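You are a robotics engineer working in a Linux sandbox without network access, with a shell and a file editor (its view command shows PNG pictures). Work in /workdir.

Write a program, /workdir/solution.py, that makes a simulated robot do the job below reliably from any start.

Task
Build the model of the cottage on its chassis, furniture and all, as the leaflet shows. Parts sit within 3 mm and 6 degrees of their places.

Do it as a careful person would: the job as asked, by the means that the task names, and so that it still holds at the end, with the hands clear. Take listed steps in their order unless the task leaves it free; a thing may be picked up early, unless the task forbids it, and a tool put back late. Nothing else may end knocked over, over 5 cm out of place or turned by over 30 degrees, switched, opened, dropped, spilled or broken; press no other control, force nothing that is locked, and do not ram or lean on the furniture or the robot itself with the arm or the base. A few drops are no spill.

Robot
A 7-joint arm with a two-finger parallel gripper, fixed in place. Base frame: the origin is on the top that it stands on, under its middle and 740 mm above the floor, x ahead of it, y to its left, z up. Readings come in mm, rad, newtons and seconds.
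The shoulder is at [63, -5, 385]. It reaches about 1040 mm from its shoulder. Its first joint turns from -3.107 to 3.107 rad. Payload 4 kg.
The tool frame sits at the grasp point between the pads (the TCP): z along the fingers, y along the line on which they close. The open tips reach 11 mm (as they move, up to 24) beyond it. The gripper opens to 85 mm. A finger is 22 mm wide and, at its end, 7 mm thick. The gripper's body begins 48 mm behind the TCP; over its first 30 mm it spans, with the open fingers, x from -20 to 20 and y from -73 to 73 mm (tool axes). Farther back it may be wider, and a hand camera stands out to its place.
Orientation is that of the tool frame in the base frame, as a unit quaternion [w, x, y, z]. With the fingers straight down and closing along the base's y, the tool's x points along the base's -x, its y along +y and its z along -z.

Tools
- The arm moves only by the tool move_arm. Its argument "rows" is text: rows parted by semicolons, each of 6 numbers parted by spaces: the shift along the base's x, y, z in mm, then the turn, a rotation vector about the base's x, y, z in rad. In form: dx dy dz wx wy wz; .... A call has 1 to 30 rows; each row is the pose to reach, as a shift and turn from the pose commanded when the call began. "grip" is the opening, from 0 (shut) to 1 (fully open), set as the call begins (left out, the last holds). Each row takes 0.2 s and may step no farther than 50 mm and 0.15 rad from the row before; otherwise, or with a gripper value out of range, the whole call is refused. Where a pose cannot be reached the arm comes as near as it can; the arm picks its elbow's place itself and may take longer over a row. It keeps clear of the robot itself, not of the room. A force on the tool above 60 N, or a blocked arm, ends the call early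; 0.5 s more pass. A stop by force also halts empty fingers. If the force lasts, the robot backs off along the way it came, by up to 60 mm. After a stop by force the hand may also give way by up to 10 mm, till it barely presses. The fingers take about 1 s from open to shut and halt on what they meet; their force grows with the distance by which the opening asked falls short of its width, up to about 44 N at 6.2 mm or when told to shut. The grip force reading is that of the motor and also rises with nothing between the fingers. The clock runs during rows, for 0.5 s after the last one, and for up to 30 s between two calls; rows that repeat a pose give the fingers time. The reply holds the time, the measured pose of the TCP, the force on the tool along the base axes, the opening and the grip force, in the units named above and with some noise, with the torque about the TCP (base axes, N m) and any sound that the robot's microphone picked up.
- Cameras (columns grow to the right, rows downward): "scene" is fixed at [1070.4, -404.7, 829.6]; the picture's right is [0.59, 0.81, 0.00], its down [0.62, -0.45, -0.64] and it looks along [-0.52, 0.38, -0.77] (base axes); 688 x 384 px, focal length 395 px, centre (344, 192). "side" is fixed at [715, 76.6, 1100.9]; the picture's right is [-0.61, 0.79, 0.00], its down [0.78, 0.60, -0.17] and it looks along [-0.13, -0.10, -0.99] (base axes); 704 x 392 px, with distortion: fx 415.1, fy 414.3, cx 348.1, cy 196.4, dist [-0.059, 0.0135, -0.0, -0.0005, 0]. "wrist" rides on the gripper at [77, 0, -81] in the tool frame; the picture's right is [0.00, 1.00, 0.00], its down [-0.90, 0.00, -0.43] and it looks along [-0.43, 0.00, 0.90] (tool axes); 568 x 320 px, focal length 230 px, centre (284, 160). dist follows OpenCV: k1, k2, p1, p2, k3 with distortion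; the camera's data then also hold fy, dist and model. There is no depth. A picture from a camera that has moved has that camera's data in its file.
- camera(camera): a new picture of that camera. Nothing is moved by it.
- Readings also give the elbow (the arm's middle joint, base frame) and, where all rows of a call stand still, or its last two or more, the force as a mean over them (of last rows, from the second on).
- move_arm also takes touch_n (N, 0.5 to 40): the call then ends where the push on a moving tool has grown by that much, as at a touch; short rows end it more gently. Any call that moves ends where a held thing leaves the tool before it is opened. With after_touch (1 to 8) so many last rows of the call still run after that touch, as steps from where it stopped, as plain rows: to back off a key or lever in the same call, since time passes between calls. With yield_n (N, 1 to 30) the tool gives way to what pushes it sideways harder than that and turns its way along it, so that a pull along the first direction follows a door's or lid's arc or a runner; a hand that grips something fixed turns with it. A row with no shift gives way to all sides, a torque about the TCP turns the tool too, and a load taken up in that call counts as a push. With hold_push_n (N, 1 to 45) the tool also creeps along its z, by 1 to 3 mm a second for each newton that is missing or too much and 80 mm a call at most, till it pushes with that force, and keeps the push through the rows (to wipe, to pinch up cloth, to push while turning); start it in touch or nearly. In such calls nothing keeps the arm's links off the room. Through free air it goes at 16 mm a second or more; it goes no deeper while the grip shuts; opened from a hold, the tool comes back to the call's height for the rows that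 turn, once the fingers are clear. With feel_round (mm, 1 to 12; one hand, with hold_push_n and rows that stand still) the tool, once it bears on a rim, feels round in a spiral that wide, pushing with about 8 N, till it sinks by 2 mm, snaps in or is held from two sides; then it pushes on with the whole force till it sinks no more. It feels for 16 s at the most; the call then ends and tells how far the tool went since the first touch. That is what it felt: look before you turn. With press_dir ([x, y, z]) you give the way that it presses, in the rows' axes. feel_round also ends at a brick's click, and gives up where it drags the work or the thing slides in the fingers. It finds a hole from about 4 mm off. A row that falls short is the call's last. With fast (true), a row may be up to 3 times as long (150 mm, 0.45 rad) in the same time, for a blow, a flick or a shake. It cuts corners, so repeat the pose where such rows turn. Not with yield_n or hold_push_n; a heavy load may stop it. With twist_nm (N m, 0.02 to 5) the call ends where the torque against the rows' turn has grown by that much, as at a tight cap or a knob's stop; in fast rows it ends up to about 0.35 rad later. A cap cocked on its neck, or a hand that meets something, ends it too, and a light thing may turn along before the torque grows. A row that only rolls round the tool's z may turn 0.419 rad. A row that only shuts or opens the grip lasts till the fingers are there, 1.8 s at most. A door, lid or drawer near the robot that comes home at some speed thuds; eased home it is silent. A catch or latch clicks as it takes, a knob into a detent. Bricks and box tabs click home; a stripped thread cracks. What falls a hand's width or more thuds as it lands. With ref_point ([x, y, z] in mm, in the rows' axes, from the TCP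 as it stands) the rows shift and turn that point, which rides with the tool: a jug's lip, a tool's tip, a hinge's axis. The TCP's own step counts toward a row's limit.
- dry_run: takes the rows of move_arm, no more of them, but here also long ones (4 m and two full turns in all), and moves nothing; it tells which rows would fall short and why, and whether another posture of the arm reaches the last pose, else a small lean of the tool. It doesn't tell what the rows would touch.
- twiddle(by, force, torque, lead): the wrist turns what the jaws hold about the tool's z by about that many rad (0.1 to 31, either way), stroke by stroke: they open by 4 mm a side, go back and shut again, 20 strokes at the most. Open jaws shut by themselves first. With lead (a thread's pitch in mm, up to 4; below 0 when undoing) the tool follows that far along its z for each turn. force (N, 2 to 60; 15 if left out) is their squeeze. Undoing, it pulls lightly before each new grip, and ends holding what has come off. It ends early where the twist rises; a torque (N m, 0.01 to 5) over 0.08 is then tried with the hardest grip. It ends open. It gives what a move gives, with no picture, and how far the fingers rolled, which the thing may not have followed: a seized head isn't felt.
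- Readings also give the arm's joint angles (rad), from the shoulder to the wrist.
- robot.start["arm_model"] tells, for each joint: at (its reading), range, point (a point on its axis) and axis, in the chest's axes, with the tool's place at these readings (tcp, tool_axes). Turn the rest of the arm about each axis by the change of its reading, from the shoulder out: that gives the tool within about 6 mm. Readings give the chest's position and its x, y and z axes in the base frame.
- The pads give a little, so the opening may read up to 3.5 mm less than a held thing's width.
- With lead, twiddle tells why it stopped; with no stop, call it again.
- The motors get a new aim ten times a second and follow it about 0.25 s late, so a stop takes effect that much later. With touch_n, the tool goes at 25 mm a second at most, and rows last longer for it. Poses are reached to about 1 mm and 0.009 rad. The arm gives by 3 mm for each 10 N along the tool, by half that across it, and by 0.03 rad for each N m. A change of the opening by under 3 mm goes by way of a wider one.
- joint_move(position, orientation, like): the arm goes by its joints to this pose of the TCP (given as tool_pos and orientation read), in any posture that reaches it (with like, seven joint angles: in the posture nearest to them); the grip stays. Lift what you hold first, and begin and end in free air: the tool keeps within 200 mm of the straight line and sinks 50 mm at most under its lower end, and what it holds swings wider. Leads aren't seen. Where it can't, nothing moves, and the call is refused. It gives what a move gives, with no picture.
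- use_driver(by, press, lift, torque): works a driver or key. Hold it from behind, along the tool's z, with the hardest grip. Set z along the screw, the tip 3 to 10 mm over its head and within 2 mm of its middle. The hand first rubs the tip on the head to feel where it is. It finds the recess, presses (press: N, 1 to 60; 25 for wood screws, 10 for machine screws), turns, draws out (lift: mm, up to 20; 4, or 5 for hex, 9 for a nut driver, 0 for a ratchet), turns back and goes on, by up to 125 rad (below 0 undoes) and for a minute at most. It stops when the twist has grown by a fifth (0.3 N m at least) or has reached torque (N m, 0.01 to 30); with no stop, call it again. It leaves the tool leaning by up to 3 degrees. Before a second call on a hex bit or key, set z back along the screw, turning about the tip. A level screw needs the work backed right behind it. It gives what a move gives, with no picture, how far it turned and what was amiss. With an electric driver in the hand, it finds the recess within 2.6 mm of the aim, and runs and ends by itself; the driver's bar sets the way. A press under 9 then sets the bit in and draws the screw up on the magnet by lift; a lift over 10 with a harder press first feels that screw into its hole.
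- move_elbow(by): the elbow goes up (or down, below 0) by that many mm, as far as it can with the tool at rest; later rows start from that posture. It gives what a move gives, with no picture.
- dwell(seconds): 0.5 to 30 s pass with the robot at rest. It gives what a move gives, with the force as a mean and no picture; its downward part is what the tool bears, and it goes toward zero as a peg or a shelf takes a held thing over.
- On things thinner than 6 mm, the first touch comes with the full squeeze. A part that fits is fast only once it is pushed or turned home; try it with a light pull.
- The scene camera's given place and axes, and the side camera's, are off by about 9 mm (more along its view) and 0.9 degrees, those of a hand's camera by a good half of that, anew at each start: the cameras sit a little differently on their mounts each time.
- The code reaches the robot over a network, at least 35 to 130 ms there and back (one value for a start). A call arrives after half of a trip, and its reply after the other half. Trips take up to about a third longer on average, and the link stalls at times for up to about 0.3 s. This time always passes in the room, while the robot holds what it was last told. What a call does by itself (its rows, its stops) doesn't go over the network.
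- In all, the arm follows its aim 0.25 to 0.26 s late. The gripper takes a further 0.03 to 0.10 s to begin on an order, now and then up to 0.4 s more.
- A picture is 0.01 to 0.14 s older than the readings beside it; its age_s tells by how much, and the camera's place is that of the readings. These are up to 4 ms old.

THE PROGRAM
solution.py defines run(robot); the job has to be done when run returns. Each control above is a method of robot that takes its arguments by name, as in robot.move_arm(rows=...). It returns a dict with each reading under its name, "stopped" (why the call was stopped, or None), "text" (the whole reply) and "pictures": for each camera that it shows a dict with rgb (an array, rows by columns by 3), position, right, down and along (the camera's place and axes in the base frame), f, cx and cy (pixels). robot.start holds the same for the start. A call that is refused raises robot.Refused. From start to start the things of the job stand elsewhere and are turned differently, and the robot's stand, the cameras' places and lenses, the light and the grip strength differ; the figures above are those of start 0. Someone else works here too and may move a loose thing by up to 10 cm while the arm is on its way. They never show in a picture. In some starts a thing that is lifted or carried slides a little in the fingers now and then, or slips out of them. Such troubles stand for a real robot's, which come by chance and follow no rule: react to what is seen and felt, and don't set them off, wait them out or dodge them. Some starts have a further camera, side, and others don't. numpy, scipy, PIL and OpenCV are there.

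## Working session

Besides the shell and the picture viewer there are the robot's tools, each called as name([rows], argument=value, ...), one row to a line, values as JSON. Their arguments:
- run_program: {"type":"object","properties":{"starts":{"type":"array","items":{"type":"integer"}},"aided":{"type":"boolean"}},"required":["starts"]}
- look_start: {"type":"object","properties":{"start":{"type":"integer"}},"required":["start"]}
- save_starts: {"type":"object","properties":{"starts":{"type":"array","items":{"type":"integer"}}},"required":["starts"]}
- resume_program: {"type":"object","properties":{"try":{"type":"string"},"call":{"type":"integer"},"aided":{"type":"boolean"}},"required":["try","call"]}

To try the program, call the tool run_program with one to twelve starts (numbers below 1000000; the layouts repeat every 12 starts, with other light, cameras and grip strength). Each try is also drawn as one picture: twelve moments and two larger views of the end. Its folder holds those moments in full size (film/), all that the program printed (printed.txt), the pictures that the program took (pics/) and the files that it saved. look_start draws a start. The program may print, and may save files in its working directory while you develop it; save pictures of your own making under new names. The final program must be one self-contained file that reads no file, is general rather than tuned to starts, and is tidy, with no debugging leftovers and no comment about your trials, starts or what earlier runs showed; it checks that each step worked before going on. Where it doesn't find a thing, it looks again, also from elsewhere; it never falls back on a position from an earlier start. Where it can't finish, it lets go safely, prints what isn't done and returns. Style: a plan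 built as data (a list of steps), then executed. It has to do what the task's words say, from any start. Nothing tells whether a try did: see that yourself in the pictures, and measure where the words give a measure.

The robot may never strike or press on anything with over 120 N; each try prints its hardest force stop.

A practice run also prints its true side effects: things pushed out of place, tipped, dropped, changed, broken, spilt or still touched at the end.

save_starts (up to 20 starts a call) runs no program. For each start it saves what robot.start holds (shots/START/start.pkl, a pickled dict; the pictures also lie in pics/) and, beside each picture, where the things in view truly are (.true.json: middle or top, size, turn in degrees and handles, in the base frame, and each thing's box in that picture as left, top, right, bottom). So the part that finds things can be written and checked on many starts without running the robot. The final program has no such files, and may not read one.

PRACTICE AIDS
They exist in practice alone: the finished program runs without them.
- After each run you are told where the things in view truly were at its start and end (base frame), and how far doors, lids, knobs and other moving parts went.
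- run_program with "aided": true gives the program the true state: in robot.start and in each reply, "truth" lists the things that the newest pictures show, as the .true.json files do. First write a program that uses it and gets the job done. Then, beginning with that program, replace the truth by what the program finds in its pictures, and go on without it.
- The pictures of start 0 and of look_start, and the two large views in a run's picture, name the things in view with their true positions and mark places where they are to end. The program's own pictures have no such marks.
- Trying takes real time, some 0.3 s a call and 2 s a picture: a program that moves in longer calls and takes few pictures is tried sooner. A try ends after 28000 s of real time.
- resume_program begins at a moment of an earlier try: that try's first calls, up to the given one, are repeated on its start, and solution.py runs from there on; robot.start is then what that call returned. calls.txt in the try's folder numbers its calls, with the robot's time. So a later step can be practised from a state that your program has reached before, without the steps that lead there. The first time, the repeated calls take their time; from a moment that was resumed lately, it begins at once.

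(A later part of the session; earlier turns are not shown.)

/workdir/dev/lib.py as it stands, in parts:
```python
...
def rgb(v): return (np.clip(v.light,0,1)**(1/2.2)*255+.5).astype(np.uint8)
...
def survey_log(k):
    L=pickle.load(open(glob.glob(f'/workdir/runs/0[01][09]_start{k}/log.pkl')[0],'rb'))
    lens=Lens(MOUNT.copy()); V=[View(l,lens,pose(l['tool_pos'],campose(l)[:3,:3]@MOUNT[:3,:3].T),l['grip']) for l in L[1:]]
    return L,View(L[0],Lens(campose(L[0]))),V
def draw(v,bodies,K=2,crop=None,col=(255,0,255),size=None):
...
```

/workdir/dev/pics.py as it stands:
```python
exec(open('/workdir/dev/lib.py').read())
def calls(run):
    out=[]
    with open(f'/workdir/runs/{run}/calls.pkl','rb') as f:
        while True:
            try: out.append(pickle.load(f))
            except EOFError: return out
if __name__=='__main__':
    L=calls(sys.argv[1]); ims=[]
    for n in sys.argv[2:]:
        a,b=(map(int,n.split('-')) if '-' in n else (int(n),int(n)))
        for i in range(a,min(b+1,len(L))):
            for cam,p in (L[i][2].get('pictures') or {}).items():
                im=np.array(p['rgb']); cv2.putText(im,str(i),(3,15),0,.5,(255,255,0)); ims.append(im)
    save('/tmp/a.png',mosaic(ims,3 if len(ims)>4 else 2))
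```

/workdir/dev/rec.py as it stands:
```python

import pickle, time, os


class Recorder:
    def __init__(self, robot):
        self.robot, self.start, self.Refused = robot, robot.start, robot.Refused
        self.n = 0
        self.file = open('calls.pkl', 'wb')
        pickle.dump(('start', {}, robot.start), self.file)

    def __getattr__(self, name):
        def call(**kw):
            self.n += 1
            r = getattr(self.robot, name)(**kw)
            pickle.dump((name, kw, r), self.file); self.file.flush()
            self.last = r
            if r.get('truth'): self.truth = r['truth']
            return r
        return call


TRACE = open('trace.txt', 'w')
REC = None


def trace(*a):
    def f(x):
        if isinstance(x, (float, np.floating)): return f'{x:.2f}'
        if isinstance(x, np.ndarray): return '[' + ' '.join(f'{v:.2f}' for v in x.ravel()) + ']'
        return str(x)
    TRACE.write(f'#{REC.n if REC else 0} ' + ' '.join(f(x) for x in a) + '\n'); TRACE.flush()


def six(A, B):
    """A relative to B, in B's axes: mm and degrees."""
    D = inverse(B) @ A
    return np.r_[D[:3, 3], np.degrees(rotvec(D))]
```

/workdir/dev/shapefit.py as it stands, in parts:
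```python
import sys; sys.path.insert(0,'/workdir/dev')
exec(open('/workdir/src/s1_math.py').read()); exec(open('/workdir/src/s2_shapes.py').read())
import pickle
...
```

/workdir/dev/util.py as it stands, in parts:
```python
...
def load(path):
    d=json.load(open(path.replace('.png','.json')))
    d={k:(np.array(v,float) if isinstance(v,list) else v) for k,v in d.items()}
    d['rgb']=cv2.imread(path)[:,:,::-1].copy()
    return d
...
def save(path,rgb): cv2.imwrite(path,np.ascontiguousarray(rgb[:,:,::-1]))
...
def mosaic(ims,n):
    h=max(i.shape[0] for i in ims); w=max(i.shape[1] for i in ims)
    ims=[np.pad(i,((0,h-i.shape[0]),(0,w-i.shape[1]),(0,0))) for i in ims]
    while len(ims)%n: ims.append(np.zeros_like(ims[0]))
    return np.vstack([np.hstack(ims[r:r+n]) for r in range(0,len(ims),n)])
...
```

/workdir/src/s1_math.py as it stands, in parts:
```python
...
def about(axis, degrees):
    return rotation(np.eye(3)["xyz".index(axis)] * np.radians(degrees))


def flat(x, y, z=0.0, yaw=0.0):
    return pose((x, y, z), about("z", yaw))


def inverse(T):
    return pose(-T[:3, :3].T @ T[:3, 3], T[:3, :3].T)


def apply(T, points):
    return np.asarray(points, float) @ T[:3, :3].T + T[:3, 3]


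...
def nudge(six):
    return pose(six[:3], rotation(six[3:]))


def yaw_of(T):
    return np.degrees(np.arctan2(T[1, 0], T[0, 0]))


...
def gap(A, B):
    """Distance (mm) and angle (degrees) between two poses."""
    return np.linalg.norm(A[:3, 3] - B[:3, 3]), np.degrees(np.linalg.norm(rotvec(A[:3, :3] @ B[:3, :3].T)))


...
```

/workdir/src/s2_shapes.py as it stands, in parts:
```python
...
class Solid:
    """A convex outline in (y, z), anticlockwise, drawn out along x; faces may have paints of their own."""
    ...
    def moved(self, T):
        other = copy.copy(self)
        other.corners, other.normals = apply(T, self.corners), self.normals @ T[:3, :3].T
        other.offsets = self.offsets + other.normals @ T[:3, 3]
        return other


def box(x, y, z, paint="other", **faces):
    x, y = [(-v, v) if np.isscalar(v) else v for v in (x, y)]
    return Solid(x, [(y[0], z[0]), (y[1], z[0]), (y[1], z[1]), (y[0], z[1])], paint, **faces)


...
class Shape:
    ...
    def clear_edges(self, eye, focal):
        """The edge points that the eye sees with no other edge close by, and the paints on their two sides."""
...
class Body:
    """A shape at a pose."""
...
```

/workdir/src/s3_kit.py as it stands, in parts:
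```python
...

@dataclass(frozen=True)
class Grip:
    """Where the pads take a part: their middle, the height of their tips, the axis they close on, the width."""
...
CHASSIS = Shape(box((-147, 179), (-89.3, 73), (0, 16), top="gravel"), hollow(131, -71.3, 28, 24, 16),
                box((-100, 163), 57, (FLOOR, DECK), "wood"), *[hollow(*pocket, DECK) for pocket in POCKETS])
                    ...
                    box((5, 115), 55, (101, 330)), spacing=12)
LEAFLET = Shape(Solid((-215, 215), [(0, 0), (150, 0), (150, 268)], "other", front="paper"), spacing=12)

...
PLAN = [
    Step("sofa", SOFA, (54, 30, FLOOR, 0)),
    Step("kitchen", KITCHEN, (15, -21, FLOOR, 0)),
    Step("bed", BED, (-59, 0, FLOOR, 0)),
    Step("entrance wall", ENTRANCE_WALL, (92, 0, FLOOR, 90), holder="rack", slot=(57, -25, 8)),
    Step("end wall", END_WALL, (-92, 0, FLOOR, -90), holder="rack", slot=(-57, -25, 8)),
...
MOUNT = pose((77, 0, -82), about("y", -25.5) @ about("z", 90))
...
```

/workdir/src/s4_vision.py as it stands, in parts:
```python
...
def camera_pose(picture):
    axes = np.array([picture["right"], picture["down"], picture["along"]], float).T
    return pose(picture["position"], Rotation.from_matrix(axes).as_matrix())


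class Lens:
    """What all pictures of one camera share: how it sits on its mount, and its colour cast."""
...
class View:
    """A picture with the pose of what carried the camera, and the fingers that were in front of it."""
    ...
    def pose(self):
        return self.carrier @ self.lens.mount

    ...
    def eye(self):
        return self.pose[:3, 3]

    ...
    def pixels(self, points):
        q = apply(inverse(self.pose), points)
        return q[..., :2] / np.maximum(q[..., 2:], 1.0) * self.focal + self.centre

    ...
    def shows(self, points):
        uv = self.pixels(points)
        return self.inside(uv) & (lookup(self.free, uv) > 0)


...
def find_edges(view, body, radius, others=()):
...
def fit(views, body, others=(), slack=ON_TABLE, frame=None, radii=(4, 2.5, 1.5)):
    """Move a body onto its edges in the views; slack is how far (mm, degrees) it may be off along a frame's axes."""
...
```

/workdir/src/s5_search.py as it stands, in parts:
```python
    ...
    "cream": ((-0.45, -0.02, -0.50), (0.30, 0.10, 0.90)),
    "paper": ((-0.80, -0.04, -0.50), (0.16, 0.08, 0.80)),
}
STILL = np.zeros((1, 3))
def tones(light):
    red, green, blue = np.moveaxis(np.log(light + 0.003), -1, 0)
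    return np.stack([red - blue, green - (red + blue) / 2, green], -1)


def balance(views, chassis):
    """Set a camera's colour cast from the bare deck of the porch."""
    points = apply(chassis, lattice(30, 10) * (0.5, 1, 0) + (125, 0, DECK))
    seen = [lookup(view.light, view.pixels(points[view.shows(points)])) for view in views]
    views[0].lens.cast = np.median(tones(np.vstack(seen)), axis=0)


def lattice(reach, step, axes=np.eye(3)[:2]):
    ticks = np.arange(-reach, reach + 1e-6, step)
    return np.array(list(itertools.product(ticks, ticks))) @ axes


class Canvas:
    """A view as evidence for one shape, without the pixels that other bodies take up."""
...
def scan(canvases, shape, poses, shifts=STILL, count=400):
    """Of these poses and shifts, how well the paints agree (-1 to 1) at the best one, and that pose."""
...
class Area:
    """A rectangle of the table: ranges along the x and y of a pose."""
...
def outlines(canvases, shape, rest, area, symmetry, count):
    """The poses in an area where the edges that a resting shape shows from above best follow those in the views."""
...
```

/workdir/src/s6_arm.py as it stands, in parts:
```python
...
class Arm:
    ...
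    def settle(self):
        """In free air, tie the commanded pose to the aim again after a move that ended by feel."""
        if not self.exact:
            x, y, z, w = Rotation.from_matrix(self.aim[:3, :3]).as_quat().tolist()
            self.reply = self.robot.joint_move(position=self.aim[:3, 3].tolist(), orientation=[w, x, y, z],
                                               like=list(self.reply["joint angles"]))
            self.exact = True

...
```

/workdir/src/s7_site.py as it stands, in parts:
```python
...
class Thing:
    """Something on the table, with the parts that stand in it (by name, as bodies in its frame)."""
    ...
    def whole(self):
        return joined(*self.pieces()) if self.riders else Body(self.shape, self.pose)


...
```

View /tmp/a.png

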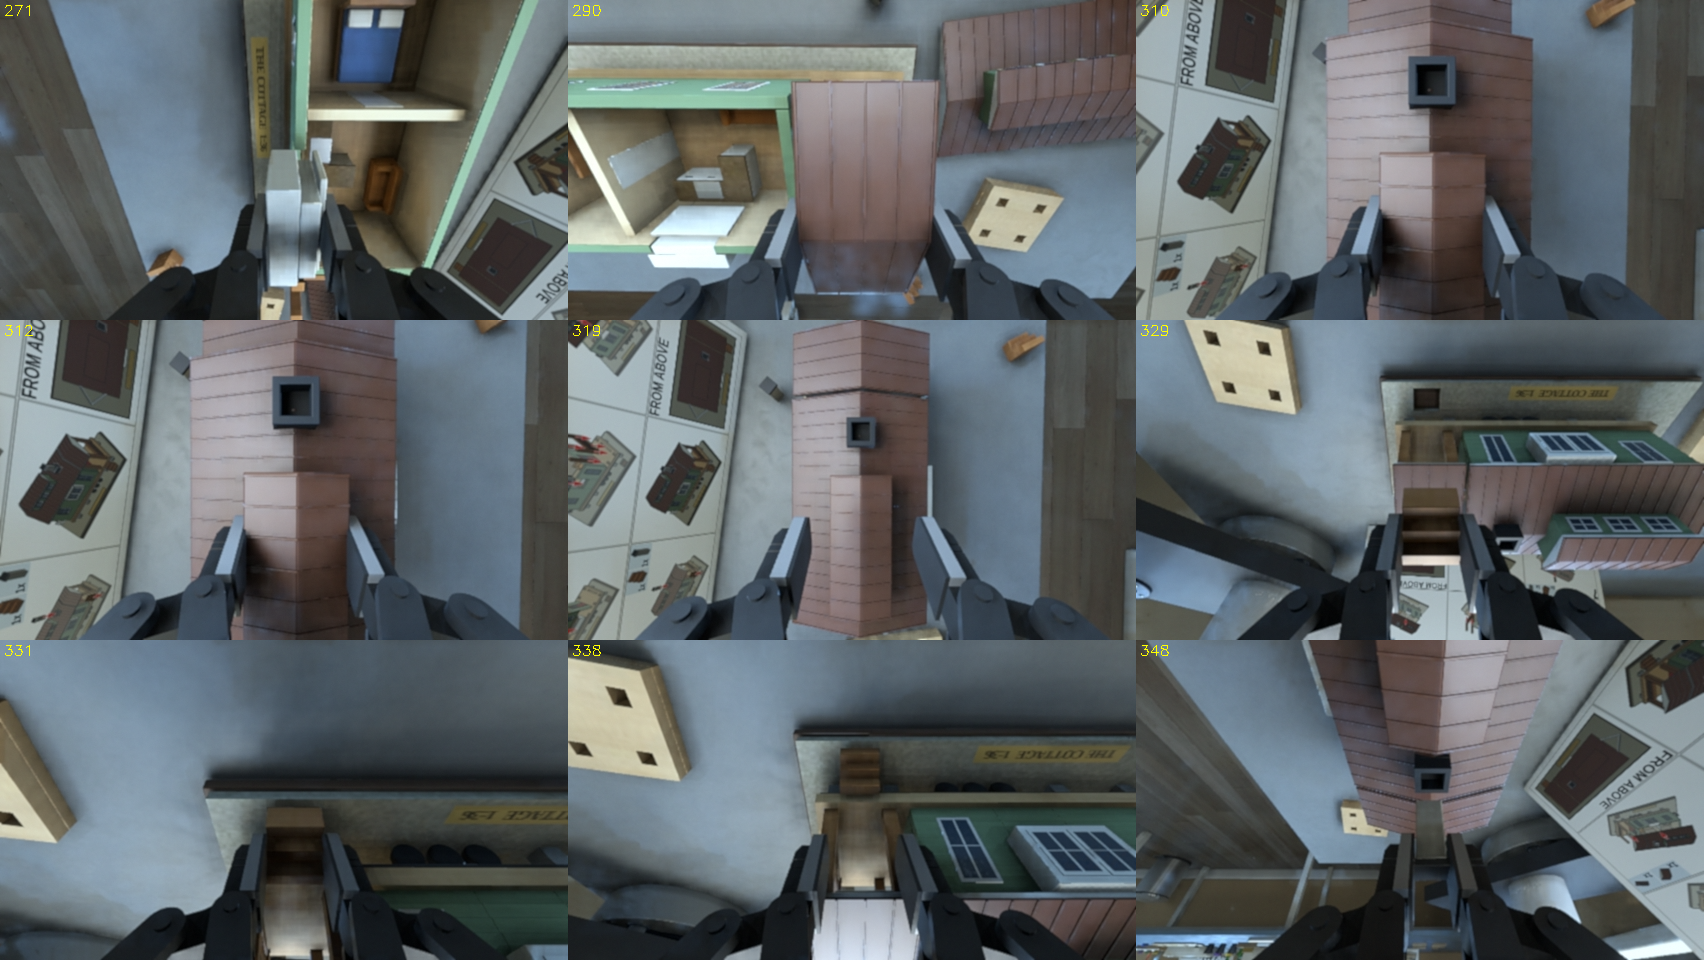

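```bash
cd /workdir; cat > dev/r1.py <<'EOF'
exec(open('/workdir/dev/pics.py').read().split("if __name__")[0])
L=calls('011_start0'); C=pickle.load(open('/workdir/dev/cal12.pkl','rb'))
lens=Lens(MOUNT@nudge(np.r_[-4.95,-0.41,12.61,np.radians([-0.06,-0.13,-0.23])]))
def view_at(L,n,lens):
    r=[L[i][2] for i in range(n) if 'tool_pos' in L[i][2]][-1]; p=L[n][2]['pictures']['wrist']
    return View(p,lens,pose(r['tool_pos'],camera_pose(p)[:3,:3]@MOUNT[:3,:3].T),r['grip_width'])
H=flat(465,-105,0,135.3)@flat(-15,8.5)
ims=[]
for n,k in ((271,13),(290,14),(331,16),(348,17)):
    v=view_at(L,n,lens); house=Thing(CHASSIS,H,{s.name:Body(s.kind.shape,flat(*s.place)) for s in PLAN[:k]}); b=house.whole()
    picked=b.shape.clear_edges(apply(inverse(H),v.eye),v.focal)[0]; P=apply(H,b.shape.points[picked])
    e=find_edges(v,b,2.5); print(n,len(b.shape.points),len(picked),v.shows(P).sum(),len(e.points))
    im=up(rgb(v),1.4)
    for u in v.pixels(P): cv2.circle(im,tuple((u.clip(-999,2000)*1.4).astype(int)),1,(255,0,255),-1)
    for u in e.found: cv2.circle(im,tuple((u*1.4).astype(int)),1,(0,255,0),-1)
    ims.append(im)
save('/tmp/a.png',mosaic(ims,2))
EOF
python dev/r1.py
```

```text
271 3448 924 613 622
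290 3636 994 815 813
331 4690 832 252 248
348 4798 334 211 213
```

View /tmp/a.png

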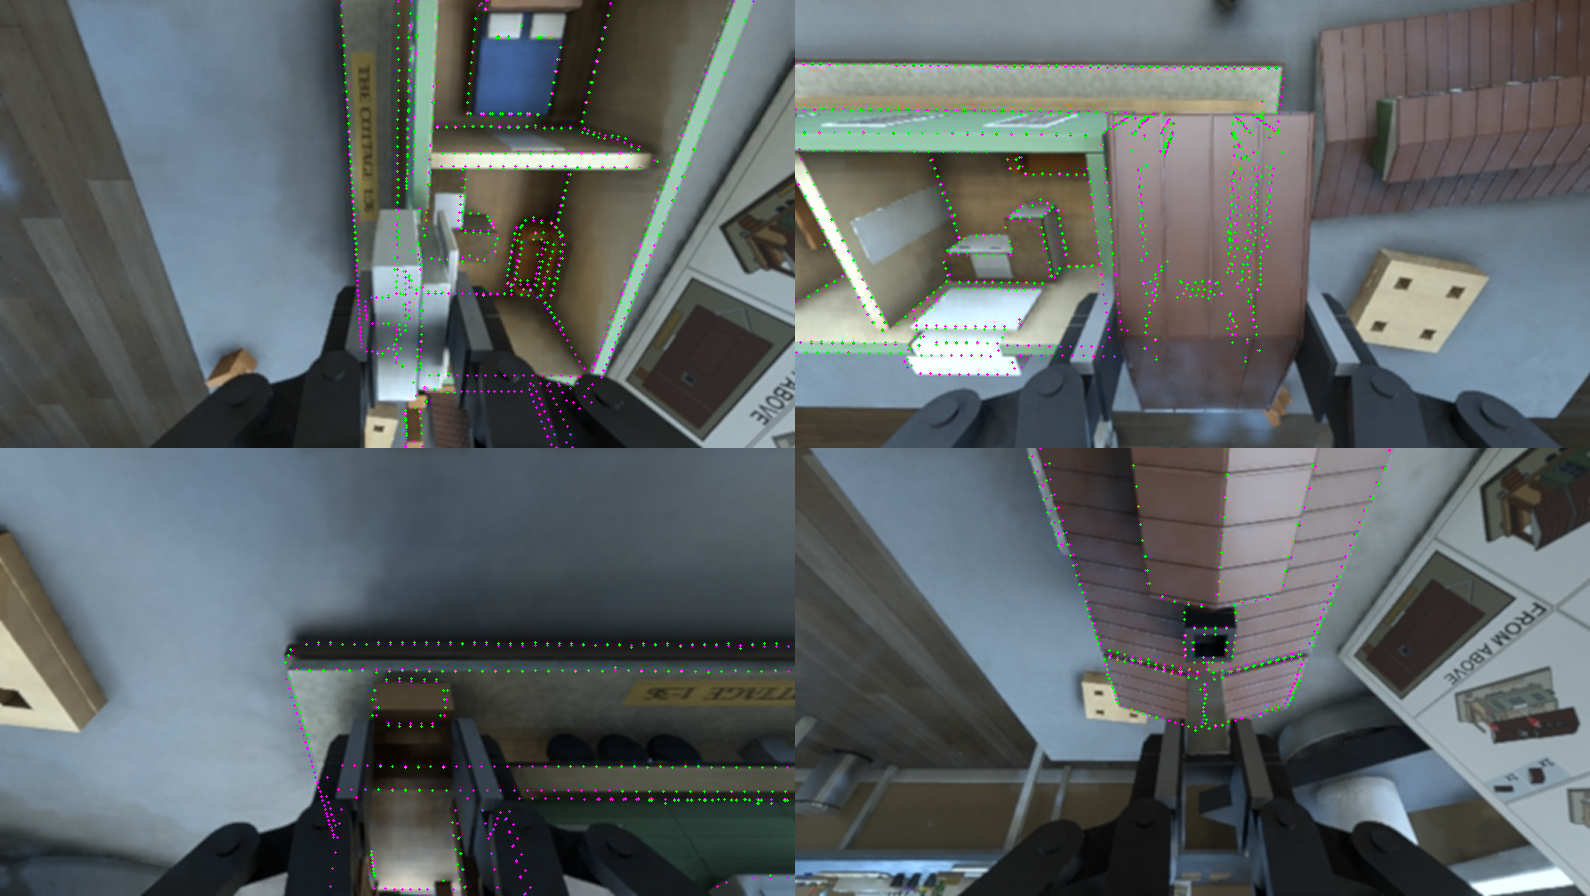

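```bash
cd /workdir; python - <<'EOF'
p='src/s1_math.py'; s=open(p).read()
s=s.replace("    return pose(-T[:3, :3].T @ T[:3, 3], T[:3, :3].T)\n","    return np.linalg.inv(T)\n")
open(p,'w').write(s)
EOF
cat > dev/lf.py <<'EOF'
exec(open('/workdir/dev/lib.py').read())
C=pickle.load(open('/workdir/dev/cal12.pkl','rb'))
ims=[]
for k in (0,4,7):
    L,S,V=survey_log(k); V[0].lens.mount,H=C[k]; b=Body(LEAFLET,H@flat(15,150))
    ims.append(draw(S,[b],K=1))
    for v in sorted(V,key=lambda v:-v.shows(apply(b.pose,b.shape.points)).sum())[:2]: ims.append(draw(v,[b],K=1.2))
save('/tmp/a.png',mosaic(ims,3))
EOF
python dev/lf.py
```

```text
(no output)
```

View /tmp/a.png

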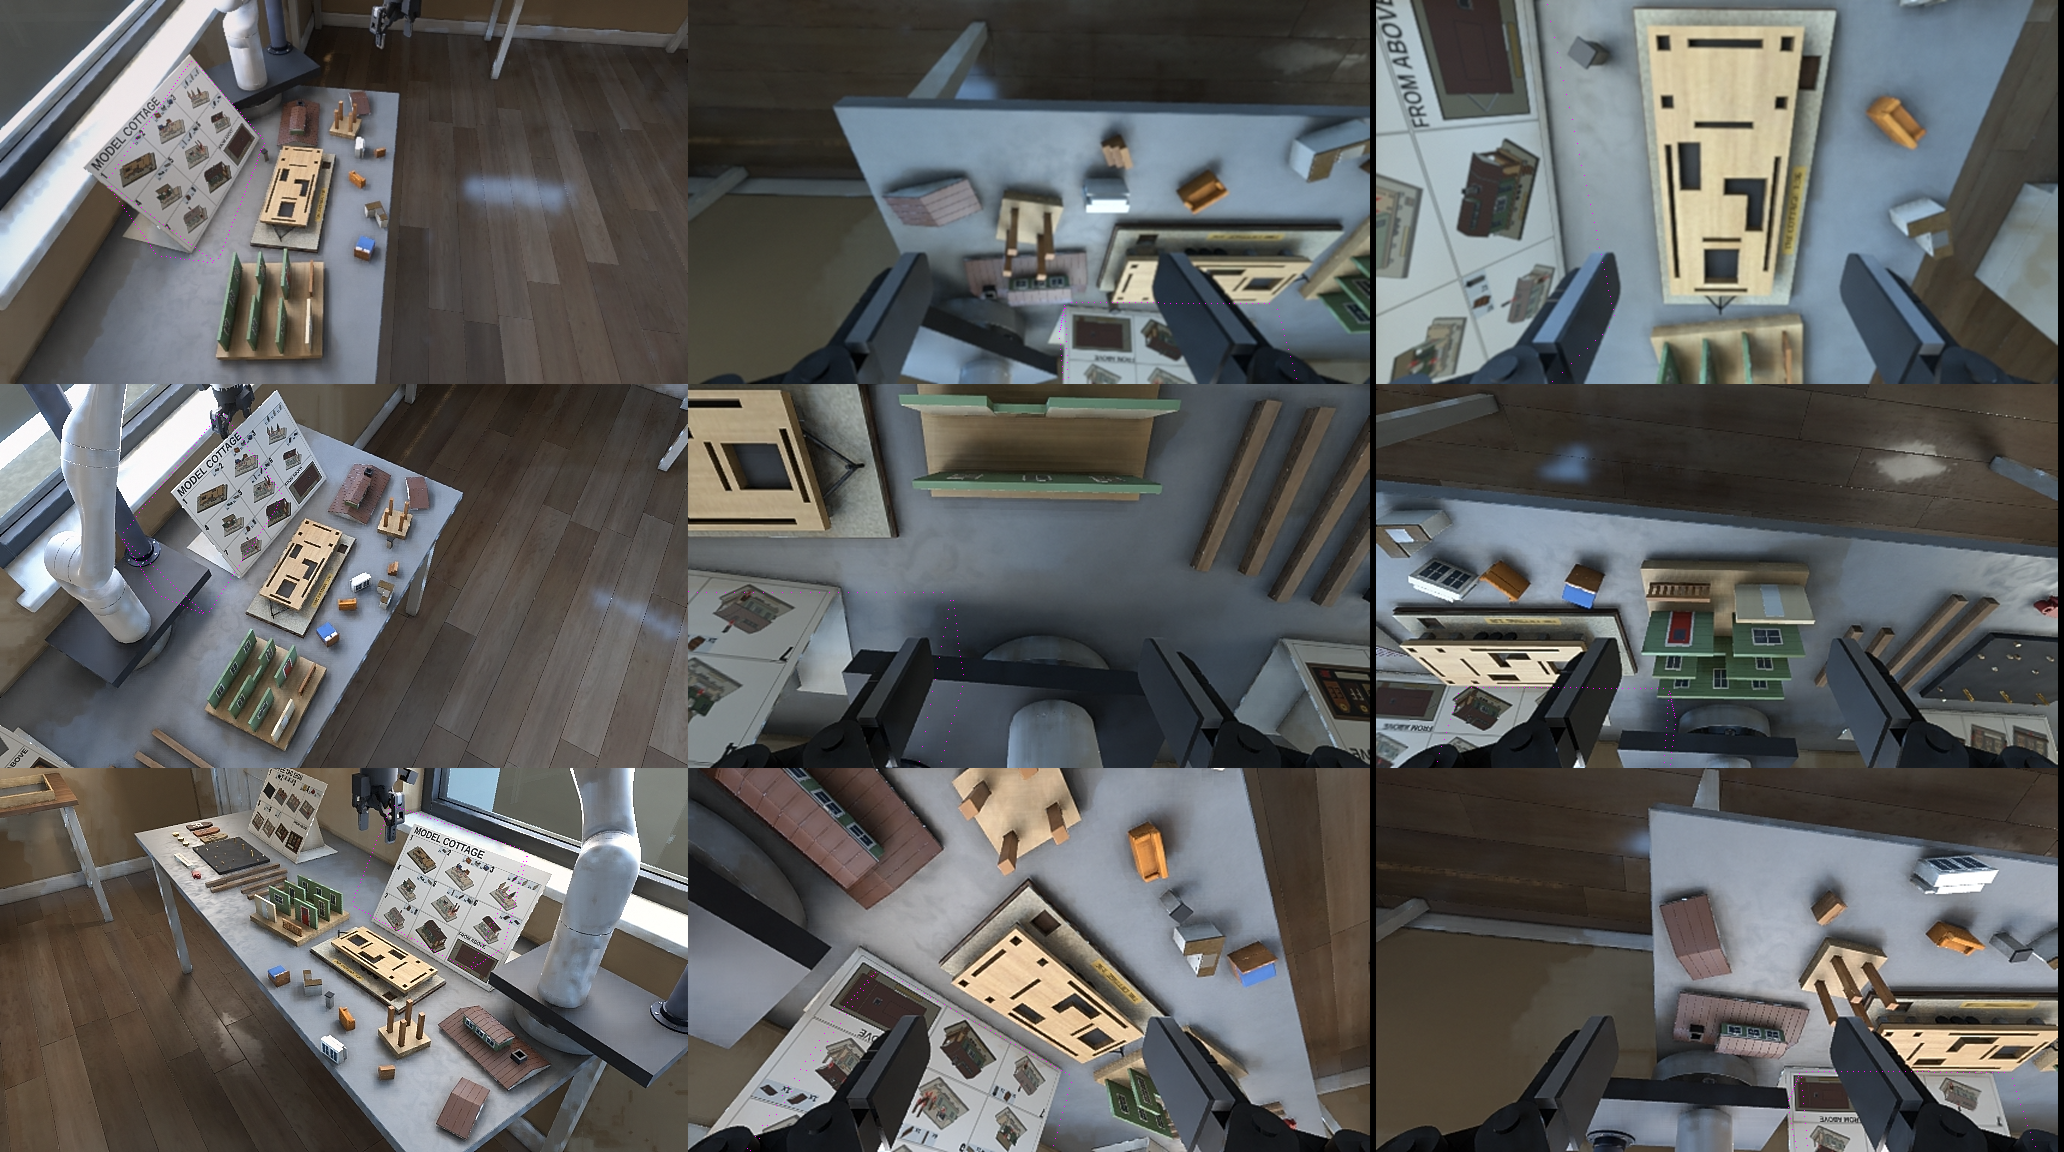

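save_starts(starts=[12,13,14,15,16,17,18,19,20,21,22,23,24,25,26,27,28,29,30,31])

```text
shots/12: start.pkl, pics/000_scene.true.json, pics/000_wrist.true.json, pics/000_side.true.json
shots/13: start.pkl, pics/000_scene.true.json, pics/000_wrist.true.json, pics/000_side.true.json
shots/14: start.pkl, pics/000_scene.true.json, pics/000_wrist.true.json, pics/000_side.true.json
shots/15: start.pkl, pics/000_scene.true.json, pics/000_wrist.true.json, pics/000_side.true.json
shots/16: start.pkl, pics/000_scene.true.json, pics/000_wrist.true.json, pics/000_side.true.json
shots/17: start.pkl, pics/000_scene.true.json, pics/000_wrist.true.json, pics/000_side.true.json
shots/18: start.pkl, pics/000_scene.true.json, pics/000_wrist.true.json, pics/000_side.true.json
shots/19: start.pkl, pics/000_scene.true.json, pics/000_wrist.true.json, pics/000_side.true.json
shots/20: start.pkl, pics/000_scene.true.json, pics/000_wrist.true.json, pics/000_side.true.json
shots/21: start.pkl, pics/000_scene.true.json, pics/000_wrist.true.json, pics/000_side.true.json
shots/22: start.pkl, pics/000_scene.true.json, pics/000_wrist.true.json, pics/000_side.true.json
shots/23: start.pkl, pics/000_scene.true.json, pics/000_wrist.true.json, pics/000_side.true.json
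shots/24: start.pkl, pics/000_scene.true.json, pics/000_wrist.true.json, pics/000_side.true.json
shots/25: start.pkl, pics/000_scene.true.json, pics/000_wrist.true.json, pics/000_side.true.json
shots/26: start.pkl, pics/000_scene.true.json, pics/000_wrist.true.json, pics/000_side.true.json
shots/27: start.pkl, pics/000_scene.true.json, pics/000_wrist.true.json, pics/000_side.true.json
shots/28: start.pkl, pics/000_scene.true.json, pics/000_wrist.true.json, pics/000_side.true.json
shots/29: start.pkl, pics/000_scene.true.json, pics/000_wrist.true.json, pics/000_side.true.json
shots/30: start.pkl, pics/000_scene.true.json, pics/000_wrist.true.json, pics/000_side.true.json
shots/31: start.pkl, pics/000_scene.true.json, pics/000_wrist.true.json, pics/000_side.true.json
```

```bash
cd /workdir; cat > dev/lf2.py <<'EOF'
exec(open('/workdir/dev/lib.py').read())
from scipy.optimize import least_squares
C=pickle.load(open('/workdir/dev/cal12.pkl','rb'))
obs={0:[(85,168),(190,55),(260,135),(190,253)],4:[(170,100),(277,7),(329,85),(242,194)],7:[(413,46),(551,103),(502,219),(371,141)]}
for k,uv in obs.items():
    L,S,V=survey_log(k); H=C[k][1]
    def corners(p): return apply(H@flat(p[0],p[1],0,p[2]),[(-p[3],p[4],p[5]),(p[3],p[4],p[5]),(p[3],0,4),(-p[3],0,4)])
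    r=least_squares(lambda p:(S.pixels(corners(p))-uv).ravel(),[15,150,0,215,150,268]); print(k,r.x,r.fun)
EOF
python dev/lf2.py
cat > dev/c1.py <<'EOF'
exec(open('/workdir/dev/lib.py').read())
Q=pickle.load(open('/workdir/dev/all12.pkl','rb'))
for k in map(int,sys.argv[1:]):
    p=pickle.load(open(f'/workdir/shots/{k}/start.pkl','rb'))['pictures']['scene']; v=View(p,Lens(camera_pose(p))); t=time.time(); H=Q[k%12]['chassis']
    cv=[Canvas(v,CHASSIS)]
    R=outlines(cv,CHASSIS,np.eye(4),Area(np.eye(4),(-700,900),(-850,850)),1,12); t1=time.time()-t
    out=[]
    for sc,T in R:
        f=fit([v],Body(CHASSIS,T),radii=(6,4,2.5,1.5)); 
        try: balance([v],f.pose); pa=scan([Canvas(v,CHASSIS)],CHASSIS,[f.pose])[0]
        except Exception as e: pa=-1
        g=gap(f.pose,H); out.append((f.share+pa,sc,f.share,pa,*g))
    good=[i for i,o in enumerate(out) if o[4]<40 and o[5]<8]; bad=[o for i,o in enumerate(out) if i not in good]
    print(k,'dist' in p,round(p['f']),good,np.array(max([out[i] for i in good]) if good else 0),np.array(max(bad)),round(t1,1),round(time.time()-t,1))
EOF
export OMP_NUM_THREADS=1 OPENBLAS_NUM_THREADS=1; (python dev/c1.py $(seq 0 15) > /tmp/o1 2>&1 & python dev/c1.py $(seq 16 31) >/tmp/o2 2>&1; wait); cat /tmp/o1 /tmp/o2 | grep -v -i warn
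```

```text
0 [ 33.33 197.45  -6.45 215.99 150.86 257.71] [-0.79  0.61  0.89 -0.32 -0.77  0.63  0.75 -0.94]
4 [155.6   94.81  -9.17 212.25 169.37 244.45] [-0.44  4.12 -0.39 -3.54  1.04  4.   -0.05 -4.7 ]
7 [ 91.   162.5   -3.46 219.   112.17 263.41] [-3.8   0.81  4.24  0.34 -4.23 -1.73  3.54  0.82]
0 False 395 [0] [ 1.05  0.53  0.79  0.26 13.52  1.23] [ 0.14  0.25  0.24 -0.09 59.99  0.89] 2.6 7.0
1 False 435 [0] [0.89 0.48 0.68 0.21 2.71 0.37] [ 0.29  0.25  0.31 -0.02 52.26  0.11] 2.2 5.1
2 False 528 [0] [ 0.82  0.5   0.64  0.18 34.76  1.89] [ 0.23  0.25  0.31 -0.07 48.03  5.71] 2.2 5.2
3 False 492 [0] [ 1.12  0.56  0.87  0.26 16.08  0.44] [ 0.26  0.29  0.34 -0.08 80.62  0.5 ] 2.5 6.3
4 False 525 [0] [ 1.2   0.55  0.91  0.28 19.28  0.59] [ 0.2   0.29  0.28 -0.08 76.37  2.76] 2.4 5.3
5 False 528 [0, 6] [ 1.07  0.47  0.84  0.23 13.81  0.51] [  0.39   0.34   0.39  -0.    74.7  179.63] 2.1 5.1
6 False 528 [0] [ 0.63  0.39  0.49  0.14 28.06  0.6 ] [  0.27   0.3    0.34  -0.06  36.1  179.14] 2.3 5.2
7 False 453 [5] [ 0.34  0.23  0.41 -0.06  7.17  0.23] [ 0.61  0.42  0.57  0.04 45.36  0.3 ] 2.2 5.6
8 False 528 [0] [ 0.99  0.48  0.85  0.14 17.67  0.1 ] [ 0.27  0.23  0.37 -0.1  61.02  0.01] 2.2 5.9
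9 False 528 [0] [ 0.21  0.43  0.    0.21 23.87  0.49] [ 0.22  0.21  0.34 -0.12 80.67  9.43] 2.8 5.2
10 False 448 [0] [ 1.    0.46  0.82  0.18 16.46  0.26] [ 0.32  0.23  0.41 -0.09 77.54  0.23] 1.9 5.1
11 False 421 [0] [1.08 0.55 0.87 0.21 4.73 0.56] [ 0.26  0.28  0.36 -0.11 63.7   0.47] 2.1 5.0
12 False 447 [0] [ 1.1   0.48  0.91  0.19 16.22  0.07] [ 0.45  0.26  0.47 -0.02 51.52  0.14] 2.2 5.0
13 False 430 [0] [ 0.63  0.49  0.44  0.19 34.11  0.69] [  0.18   0.19   0.44  -0.26 308.81 179.36] 1.9 4.7
14 False 447 [0] [ 0.95  0.51  0.82  0.12 16.49  0.22] [ 0.25  0.22  0.35 -0.09 49.79  0.19] 2.1 4.8
15 False 482 [0] [0.94 0.46 0.77 0.17 6.47 0.45] [ 0.26  0.21  0.35 -0.09 71.92  2.76] 1.7 4.5
16 False 400 [0] [ 1.13  0.53  0.88  0.25 13.91  0.85] [ 0.29  0.26  0.35 -0.07 45.59  0.54] 3.0 6.3
17 False 528 [0] [ 1.14  0.52  0.84  0.3  14.24  0.34] [ 0.25  0.24  0.27 -0.02 73.86  0.55] 2.3 5.0
18 False 450 [] 0 [ 0.91  0.52  0.69  0.22 44.95  0.39] 2.1 5.3
19 False 528 [0, 3] [ 0.82  0.41  0.73  0.09 28.46  1.04] [  0.21   0.25   0.3   -0.09 321.5  171.55] 2.4 5.7
20 False 528 [0] [ 0.96  0.44  0.77  0.19 38.97  0.87] [ 0.19  0.21  0.27 -0.08 81.3   4.37] 2.3 5.4
21 False 455 [0, 2] [ 1.04  0.57  0.74  0.29 26.02  0.46] [ 0.18  0.29  0.27 -0.09 91.25  0.29] 2.4 5.7
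22 False 393 [0] [ 1.08  0.5   0.81  0.27 17.19  1.35] [  0.26   0.21   0.29  -0.04 362.71 152.53] 2.2 5.1
23 False 394 [0] [ 0.93  0.56  0.7   0.24 15.83  0.04] [ 0.18  0.28  0.26 -0.09 81.23  3.77] 2.2 5.1
24 False 478 [0] [ 0.89  0.58  0.7   0.19 10.73  0.65] [ 0.29  0.29  0.35 -0.06 72.81  0.99] 2.1 5.2
25 False 408 [0] [ 1.13  0.57  0.85  0.28 24.12  0.25] [ 0.22  0.28  0.27 -0.05 87.18  0.  ] 2.1 5.2
26 False 528 [0, 4] [ 0.93  0.53  0.76  0.17 29.36  0.17] [  0.16   0.21   0.31  -0.15 172.29  89.36] 2.0 4.8
27 False 528 [0] [ 1.04  0.52  0.75  0.3  10.03  0.04] [ 0.25  0.27  0.27 -0.02 65.88  1.65] 2.4 5.4
28 False 381 [0] [1.08 0.5  0.81 0.27 9.45 0.79] [  0.25   0.33   0.27  -0.02  65.45 175.12] 1.9 5.0
29 False 476 [0] [ 1.06  0.55  0.86  0.2  22.43  0.35] [ 0.25  0.24  0.33 -0.08 59.94  0.49] 2.1 5.3
30 False 508 [0, 4] [ 0.97  0.44  0.74  0.23 23.48  0.57] [ 0.31  0.21  0.35 -0.03 75.98  0.04] 2.0 4.7
31 False 528 [0] [0.83 0.41 0.76 0.06 4.2  0.95] [ 0.32  0.19  0.43 -0.11 55.62  1.  ] 1.8 4.6
```

```bash
cd /workdir; python - <<'EOF'
p='src/s3_kit.py'; s=open(p).read()
s=s.replace('''LEAFLET = Shape(Solid((-215, 215), [(0, 0), (150, 0), (150, 268)], "other", front="paper"), spacing=12)''','''LEAFLET = Shape(Solid((-216, 216), [(0, 4), (2, 3), (152, 261), (150, 262)], "other", front="paper"), spacing=8)''')
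open(p,'w').write(s)
EOF
cat > dev/c2.py <<'EOF'
exec(open('/workdir/dev/lib.py').read())
Q=pickle.load(open('/workdir/dev/all12.pkl','rb')); ims=[]
for k in map(int,sys.argv[1:]):
    p=pickle.load(open(f'/workdir/shots/{k}/start.pkl','rb'))['pictures']['scene']; v=View(p,Lens(camera_pose(p))); t=time.time()
    sc,T=outlines([Canvas(v,CHASSIS)],CHASSIS,np.eye(4),Area(np.eye(4),(-700,900),(-850,850)),1,1)[0]
    H=fit([v],Body(CHASSIS,T),radii=(6,4,2.5,1.5)).pose; balance([v],H)
    cv=[Canvas(v,LEAFLET,[Body(CHASSIS,H)])]; out=[]
    for sc,T in outlines(cv,LEAFLET,np.eye(4),Area(H,(-450,450),(-450,450)),1,12):
        f=settle(cv,Body(LEAFLET,T),[],(30,30,10,1,1,10),(10,6,3,2)); R=inverse(H)@f.pose
        out.append((f.score,sc,f.edges,f.paints,R[0,3],R[1,3],yaw_of(R),len(out),f.pose))
    out.sort(key=lambda o:-o[0]); o=out[0]; far=[q for q in out if gap(q[-1],o[-1])[0]>30]
    print(k,np.array(o[:-1]),np.array(far[0][:-1])[[0,1,4,5,6]])
    ims.append(cv2.resize(draw(v,[Body(LEAFLET,o[-1])],K=2,col=(255,0,255)),(344,192),interpolation=cv2.INTER_AREA))
save(f'/tmp/d{sys.argv[1]}.png',mosaic(ims,4))
EOF
export OMP_NUM_THREADS=1 OPENBLAS_NUM_THREADS=1; (python dev/c2.py $(seq 0 15) > /tmp/o1 2>&1 & python dev/c2.py $(seq 16 31) >/tmp/o2 2>&1; wait); cat /tmp/o1 /tmp/o2 | grep -v -i warn
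```

```text
0 [  0.85   0.34   0.75   0.1   26.05 182.07  -6.65   0.  ] [  0.71   0.24  79.29 290.69  -0.11]
1 [   0.78    0.21    0.35    0.43 -311.65 -121.69  -90.92    5.  ] [  0.73   0.21  10.88 245.29  -4.25]
2 [   0.97    0.25    0.61    0.35 -437.59  467.45  176.95    2.  ] [  0.81   0.3   11.61 144.78  -5.26]
3 [  0.83   0.32   0.6    0.23 -32.11 278.49  -3.71   1.  ] [  0.64   0.25 198.06 -53.93 103.14]
4 [  1.     0.38   0.86   0.14 148.81 113.72  -6.41   0.  ] [   0.88    0.24 -414.51  248.4   174.17]
5 [  0.81   0.29   0.7    0.11 126.15 212.78   1.79   1.  ] [  0.73   0.33  94.49 288.43   4.76]
6 [   0.88    0.19    0.53    0.34 -233.95  143.71  162.26    7.  ] [   0.85    0.2  -319.42 -121.6    87.68]
7 [   1.      0.2     0.68    0.32    7.78  493.36 -172.07    8.  ] [  0.91   0.23  34.8  178.79  -5.33]
8 [  0.83   0.24   0.66   0.17  63.41 200.08   1.86   3.  ] [  0.81   0.23  57.74 174.56   3.71]
9 [  0.93   0.23   0.68   0.26  48.05 249.65  -8.35   4.  ] [   0.88    0.22 -313.57  421.35  177.07]
10 [  0.86   0.29   0.65   0.21 -65.97 147.27   2.51   0.  ] [  0.78   0.27 -58.15 155.93  -0.67]
11 [  0.9    0.3    0.83   0.07 -42.82 204.59  -1.93   1.  ] [  0.84   0.32  -9.11 297.83  -7.33]
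12 [   0.98    0.22    0.54    0.44 -365.9  -177.66 -100.48    4.  ] [  0.87   0.24  19.39 181.03 -10.06]
13 [   1.11    0.22    0.64    0.47 -100.09  538.23  177.82    3.  ] [  0.89   0.26 272.76 -64.14  94.91]
14 [  0.84   0.33   0.65   0.18   2.28 253.52   1.4    0.  ] [   0.76    0.25   77.11  -92.2  -179.93]
15 [  1.09   0.24   0.96   0.14 -46.12 184.72   3.14   0.  ] [   0.92    0.17  331.   -365.98   86.41]
16 [  0.94   0.3    0.8    0.14 137.16 117.83  -8.99   0.  ] [   0.77    0.23 -427.79   -6.9  -112.12]
17 [  0.83   0.26   0.71   0.12 123.2  208.18   2.62   1.  ] [  0.81   0.31  82.71 305.62  -0.17]
18 [  1.01   0.23   0.9    0.11  62.7  192.85 -11.74   1.  ] [  0.99   0.26 138.86 269.06 -16.15]
19 [  0.92   0.22   0.72   0.19 179.27 252.01  -6.9    1.  ] [   0.84    0.19 -175.85  445.68  172.64]
20 [  0.88   0.26   0.65   0.23 147.51 307.56  -2.75   0.  ] [  0.79   0.25  53.98 171.66   4.83]
21 [  0.75   0.29   0.61   0.14 -48.19 146.87  -6.66   1.  ] [  0.65   0.22 179.95   6.25  88.52]
22 [   0.98    0.25    0.46    0.52 -210.54  530.41  167.58    3.  ] [   0.96    0.25 -237.28  543.87 -176.92]
23 [  0.99   0.33   0.88   0.11 -37.96 204.89  -2.19   1.  ] [  0.88   0.33 -11.4  279.26  -4.37]
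24 [  0.76   0.29   0.74   0.02  33.19 189.04  -7.53   1.  ] [   0.52    0.37 -182.74  -70.24 -177.77]
25 [  0.82   0.34   0.71   0.11  60.61 149.72 -10.77   0.  ] [   0.8     0.24  197.31 -115.86   89.8 ]
26 [  0.85   0.33   0.84   0.01   9.27 163.85  -6.91   0.  ] [   0.54    0.26 -129.11  165.85   -5.34]
27 [   0.92    0.22    0.39    0.53 -433.79  -68.01  -94.44    9.  ] [  0.82   0.26 -35.92 174.54   3.44]
28 [   0.94    0.21    0.39    0.54 -365.28  -13.27  -95.7    10.  ] [   0.85    0.21 -419.21   -6.39 -101.18]
29 [   0.81    0.23    0.64    0.17  271.1   212.54 -176.26    8.  ] [   0.73    0.28  293.96 -251.64   -0.17]
30 [  1.03   0.19   0.89   0.14  61.85 186.29 -12.     3.  ] [   0.92    0.17 -238.37  146.92  162.45]
31 [  0.9    0.2    0.7    0.2   76.32 163.53  -3.63   2.  ] [   0.86    0.17 -373.58 -111.96 -173.94]
```

```bash
cd /workdir; cat > dev/c3.py <<'EOF'
exec(open('/workdir/dev/lib.py').read())
ims=[]
for k,g in ((15,(-46.12,184.72,3.14)),(18,(62.7,192.85,-11.74))):
    p=pickle.load(open(f'/workdir/shots/{k}/start.pkl','rb'))['pictures']['scene']; v=View(p,Lens(camera_pose(p)))
    sc,T=outlines([Canvas(v,CHASSIS)],CHASSIS,np.eye(4),Area(np.eye(4),(-700,900),(-850,850)),1,1)[0]
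    H=fit([v],Body(CHASSIS,T),radii=(6,4,2.5,1.5)).pose; balance([v],H); T=H@flat(g[0],g[1],0,g[2])
    X,S=np.meshgrid(np.arange(-230,230,.66),np.arange(310,-10,-.66)); P=np.stack([X,S*150/298.4,4+S*258/298.4],-1)
    uv=(v.pixels(apply(T,P))-.5).astype(np.float32); im=cv2.remap(rgb(v),uv,None,cv2.INTER_CUBIC); tn=tones(cv2.remap(v.light,uv,None,cv2.INTER_LINEAR))-v.lens.cast
    for x,s in ((-70,150),(140,50),(-140,140),(0,130),(0,45),(70,200)): print(x,s,tn[int((310-s)/.66),int((x+230)/.66)])
    for x in range(-200,201,50): u=int((x+230)/.66); im[::6,u]=(0,255,255); cv2.putText(im,str(x),(u,10),0,.35,(255,255,0))
    for s in range(0,301,50): u=int((310-s)/.66); im[u,::6]=(0,255,255); cv2.putText(im,str(s),(0,u),0,.35,(255,255,0))
    ims.append(im)
save('/tmp/a.png',mosaic(ims,2))
EOF
python dev/c3.py
```

```text
-70 150 [-0.9  -0.08 -0.04]
140 50 [-0.24 -0.33 -3.15]
-140 140 [-0.48  0.   -1.79]
0 130 [-0.36 -0.24 -1.39]
0 45 [-0.91 -0.04 -1.89]
70 200 [-0.87 -0.09 -0.11]
-70 150 [-0.73 -0.09 -0.2 ]
140 50 [-0.13 -0.31 -3.15]
-140 140 [-0.62 -0.03 -1.44]
0 130 [-0.14 -0.26 -1.81]
0 45 [-0.7   0.06 -2.63]
70 200 [-0.75 -0.1   0.01]
```

View /tmp/a.png

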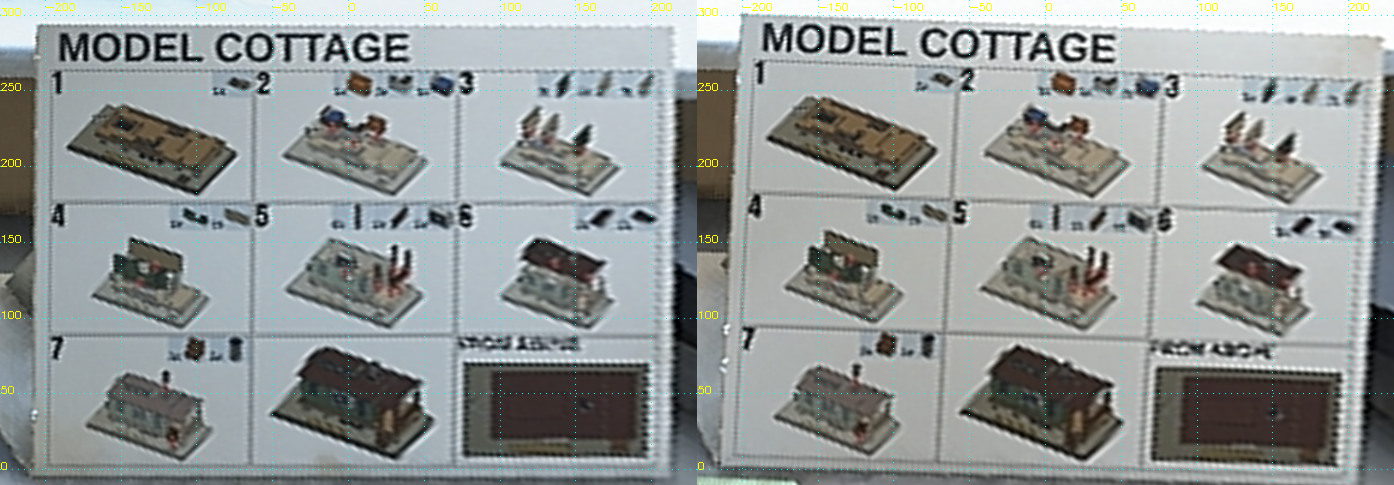

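```bash
cd /workdir; python - <<'EOF'
p='src/s3_kit.py'; s=open(p).read()
old=s[s.index('LEAFLET = Shape('):s.index('@dataclass(frozen=True)\nclass Step')]
s=s.replace(old,'''DRAWINGS = [((75, 197), (10, 72)), ((-25, 35), (28, 64)), ((-165, -105), (200, 224))]
LEAFLET = Shape(*[solid.moved(pose((0, 0, 2), about("x", 60))) for solid in (
    box(211, (0, 299), (-2, 0), top="paper"), *[box(x, y, (0, 0.1), "ink") for x, y in DRAWINGS])], spacing=8)


''')
open(p,'w').write(s)
p='src/s5_search.py'; s=open(p).read()
s=s.replace('''    "paper": ((-0.80, -0.04, -0.50), (0.16, 0.08, 0.80)),
''','''    "paper": ((-0.85, -0.08, -0.20), (0.25, 0.10, 0.60)),
    "ink": ((-0.20, -0.20, -2.80), (0.60, 0.25, 0.90)),
''')
open(p,'w').write(s)
EOF
cat > dev/c2.py <<'EOF'
exec(open('/workdir/dev/lib.py').read())
Q=pickle.load(open('/workdir/dev/all12.pkl','rb')); ims=[]
for k in map(int,sys.argv[1:]):
    p=pickle.load(open(f'/workdir/shots/{k}/start.pkl','rb'))['pictures']['scene']; v=View(p,Lens(camera_pose(p))); t=time.time()
    sc,T=outlines([Canvas(v,CHASSIS)],CHASSIS,np.eye(4),Area(np.eye(4),(-700,900),(-850,850)),1,1)[0]
    H=fit([v],Body(CHASSIS,T),radii=(6,4,2.5,1.5)).pose; balance([v],H)
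    cv=[Canvas(v,LEAFLET,[Body(CHASSIS,H)])]; out=[]
    sc,T=scan(cv,LEAFLET,[H@flat(0,0,0,a) for a in range(-24,25,4)],lattice(250,10)@H[:3,:3].T+H[:3,1]*250,600)
    f=settle(cv,Body(LEAFLET,T),[],(30,30,10,1,1,10),(10,6,3,2)); R=inverse(H)@f.pose
    print(k%12,k,np.array([sc,f.paints,f.edges,R[0,3],R[1,3],yaw_of(R),gap(T,f.pose)[0],time.time()-t]))
EOF
export OMP_NUM_THREADS=1 OPENBLAS_NUM_THREADS=1; (python dev/c2.py $(seq 0 15) > /tmp/o1 2>&1 & python dev/c2.py $(seq 16 31) >/tmp/o2 2>&1; wait); cat /tmp/o1 /tmp/o2 | grep -v -i warn | sort -n
```

```text
0 0 [  0.02  -0.     0.72  23.28 182.21  -7.66  11.56   5.41]
0 12 [  0.04   0.05   0.69  13.85 190.83  -7.27   7.22   4.21]
0 24 [  0.01  -0.01   0.23 158.8  409.84 -20.58  12.92   4.38]
1 1 [  0.02   0.04   0.57  54.62 148.56 -11.76   6.89   5.74]
1 13 [  0.03   0.02   0.73  84.33 160.58 -12.27  41.74   4.73]
1 25 [  0.02   0.01   0.73  56.57 148.35 -11.91   4.17   4.6 ]
2 14 [  0.02  -0.03   0.19 129.96 399.99 -14.72  14.13   5.85]
2 2 [ -0.01  -0.01   0.58  24.7  162.17  -8.74  10.23   5.66]
2 26 [  0.02   0.03   0.78   8.52 166.07  -4.99  27.79   4.68]
3 15 [  0.02   0.01   0.72 -32.3  189.44   4.11  13.87   5.06]
3 27 [  0.08   0.13   0.63 -57.12 182.74   3.49   8.93   4.33]
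3 3 [  0.03   0.01   0.22 202.01 457.89 -12.86  23.49   4.46]
4 16 [  0.06   0.07   0.74 139.69 115.39  -7.74   5.9    5.12]
4 28 [  0.03   0.     0.75 141.13 114.84  -7.03   5.43   4.35]
4 4 [  0.05   0.04   0.75 144.68 112.28  -7.11   6.33   4.67]
5 17 [  0.04   0.05   0.65 120.39 210.88   4.35  20.68   5.8 ]
5 29 [  0.01   0.03   0.63 132.21 204.07   4.49   6.48   5.27]
5 5 [  0.03   0.01   0.55 113.44 244.68   8.78  41.35   4.47]
6 18 [  0.02   0.02   0.72  61.84 194.69 -12.7    6.57   5.56]
6 30 [  0.04   0.04   0.56  37.06 180.07 -13.44  34.46   5.16]
6 6 [ -0.    -0.01   0.64  48.66 183.95 -14.38  38.39   4.  ]
7 19 [  0.02  -0.     0.65  85.23 152.51  -1.98  38.86   4.31]
7 31 [  0.03   0.03   0.59  59.12 133.51  -2.12   8.83   4.99]
7 7 [  0.05   0.05   0.51  70.03 117.01  -8.35  46.73   4.56]
8 20 [  0.04   0.02   0.66  55.39 175.3    3.68   9.22   4.64]
8 8 [  0.04   0.04   0.63  11.25 118.72   6.46  81.98   4.52]
9 21 [  0.01   0.01   0.59 -52.35 144.69  -7.63  20.58   4.38]
9 9 [  0.04   0.03   0.74 -44.13 149.79  -7.17   8.22   4.24]
10 10 [  0.05   0.05   0.66 -64.4  150.49  -2.49  15.23   4.47]
10 22 [ -0.    -0.     0.7  -71.54 145.11  -1.22   5.18   4.39]
11 11 [  0.02  -0.01   0.18 253.14 402.84  30.01  26.58   4.19]
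11 23 [  0.01   0.04   0.74 -42.02 203.49  -3.02  23.89   4.38]
```

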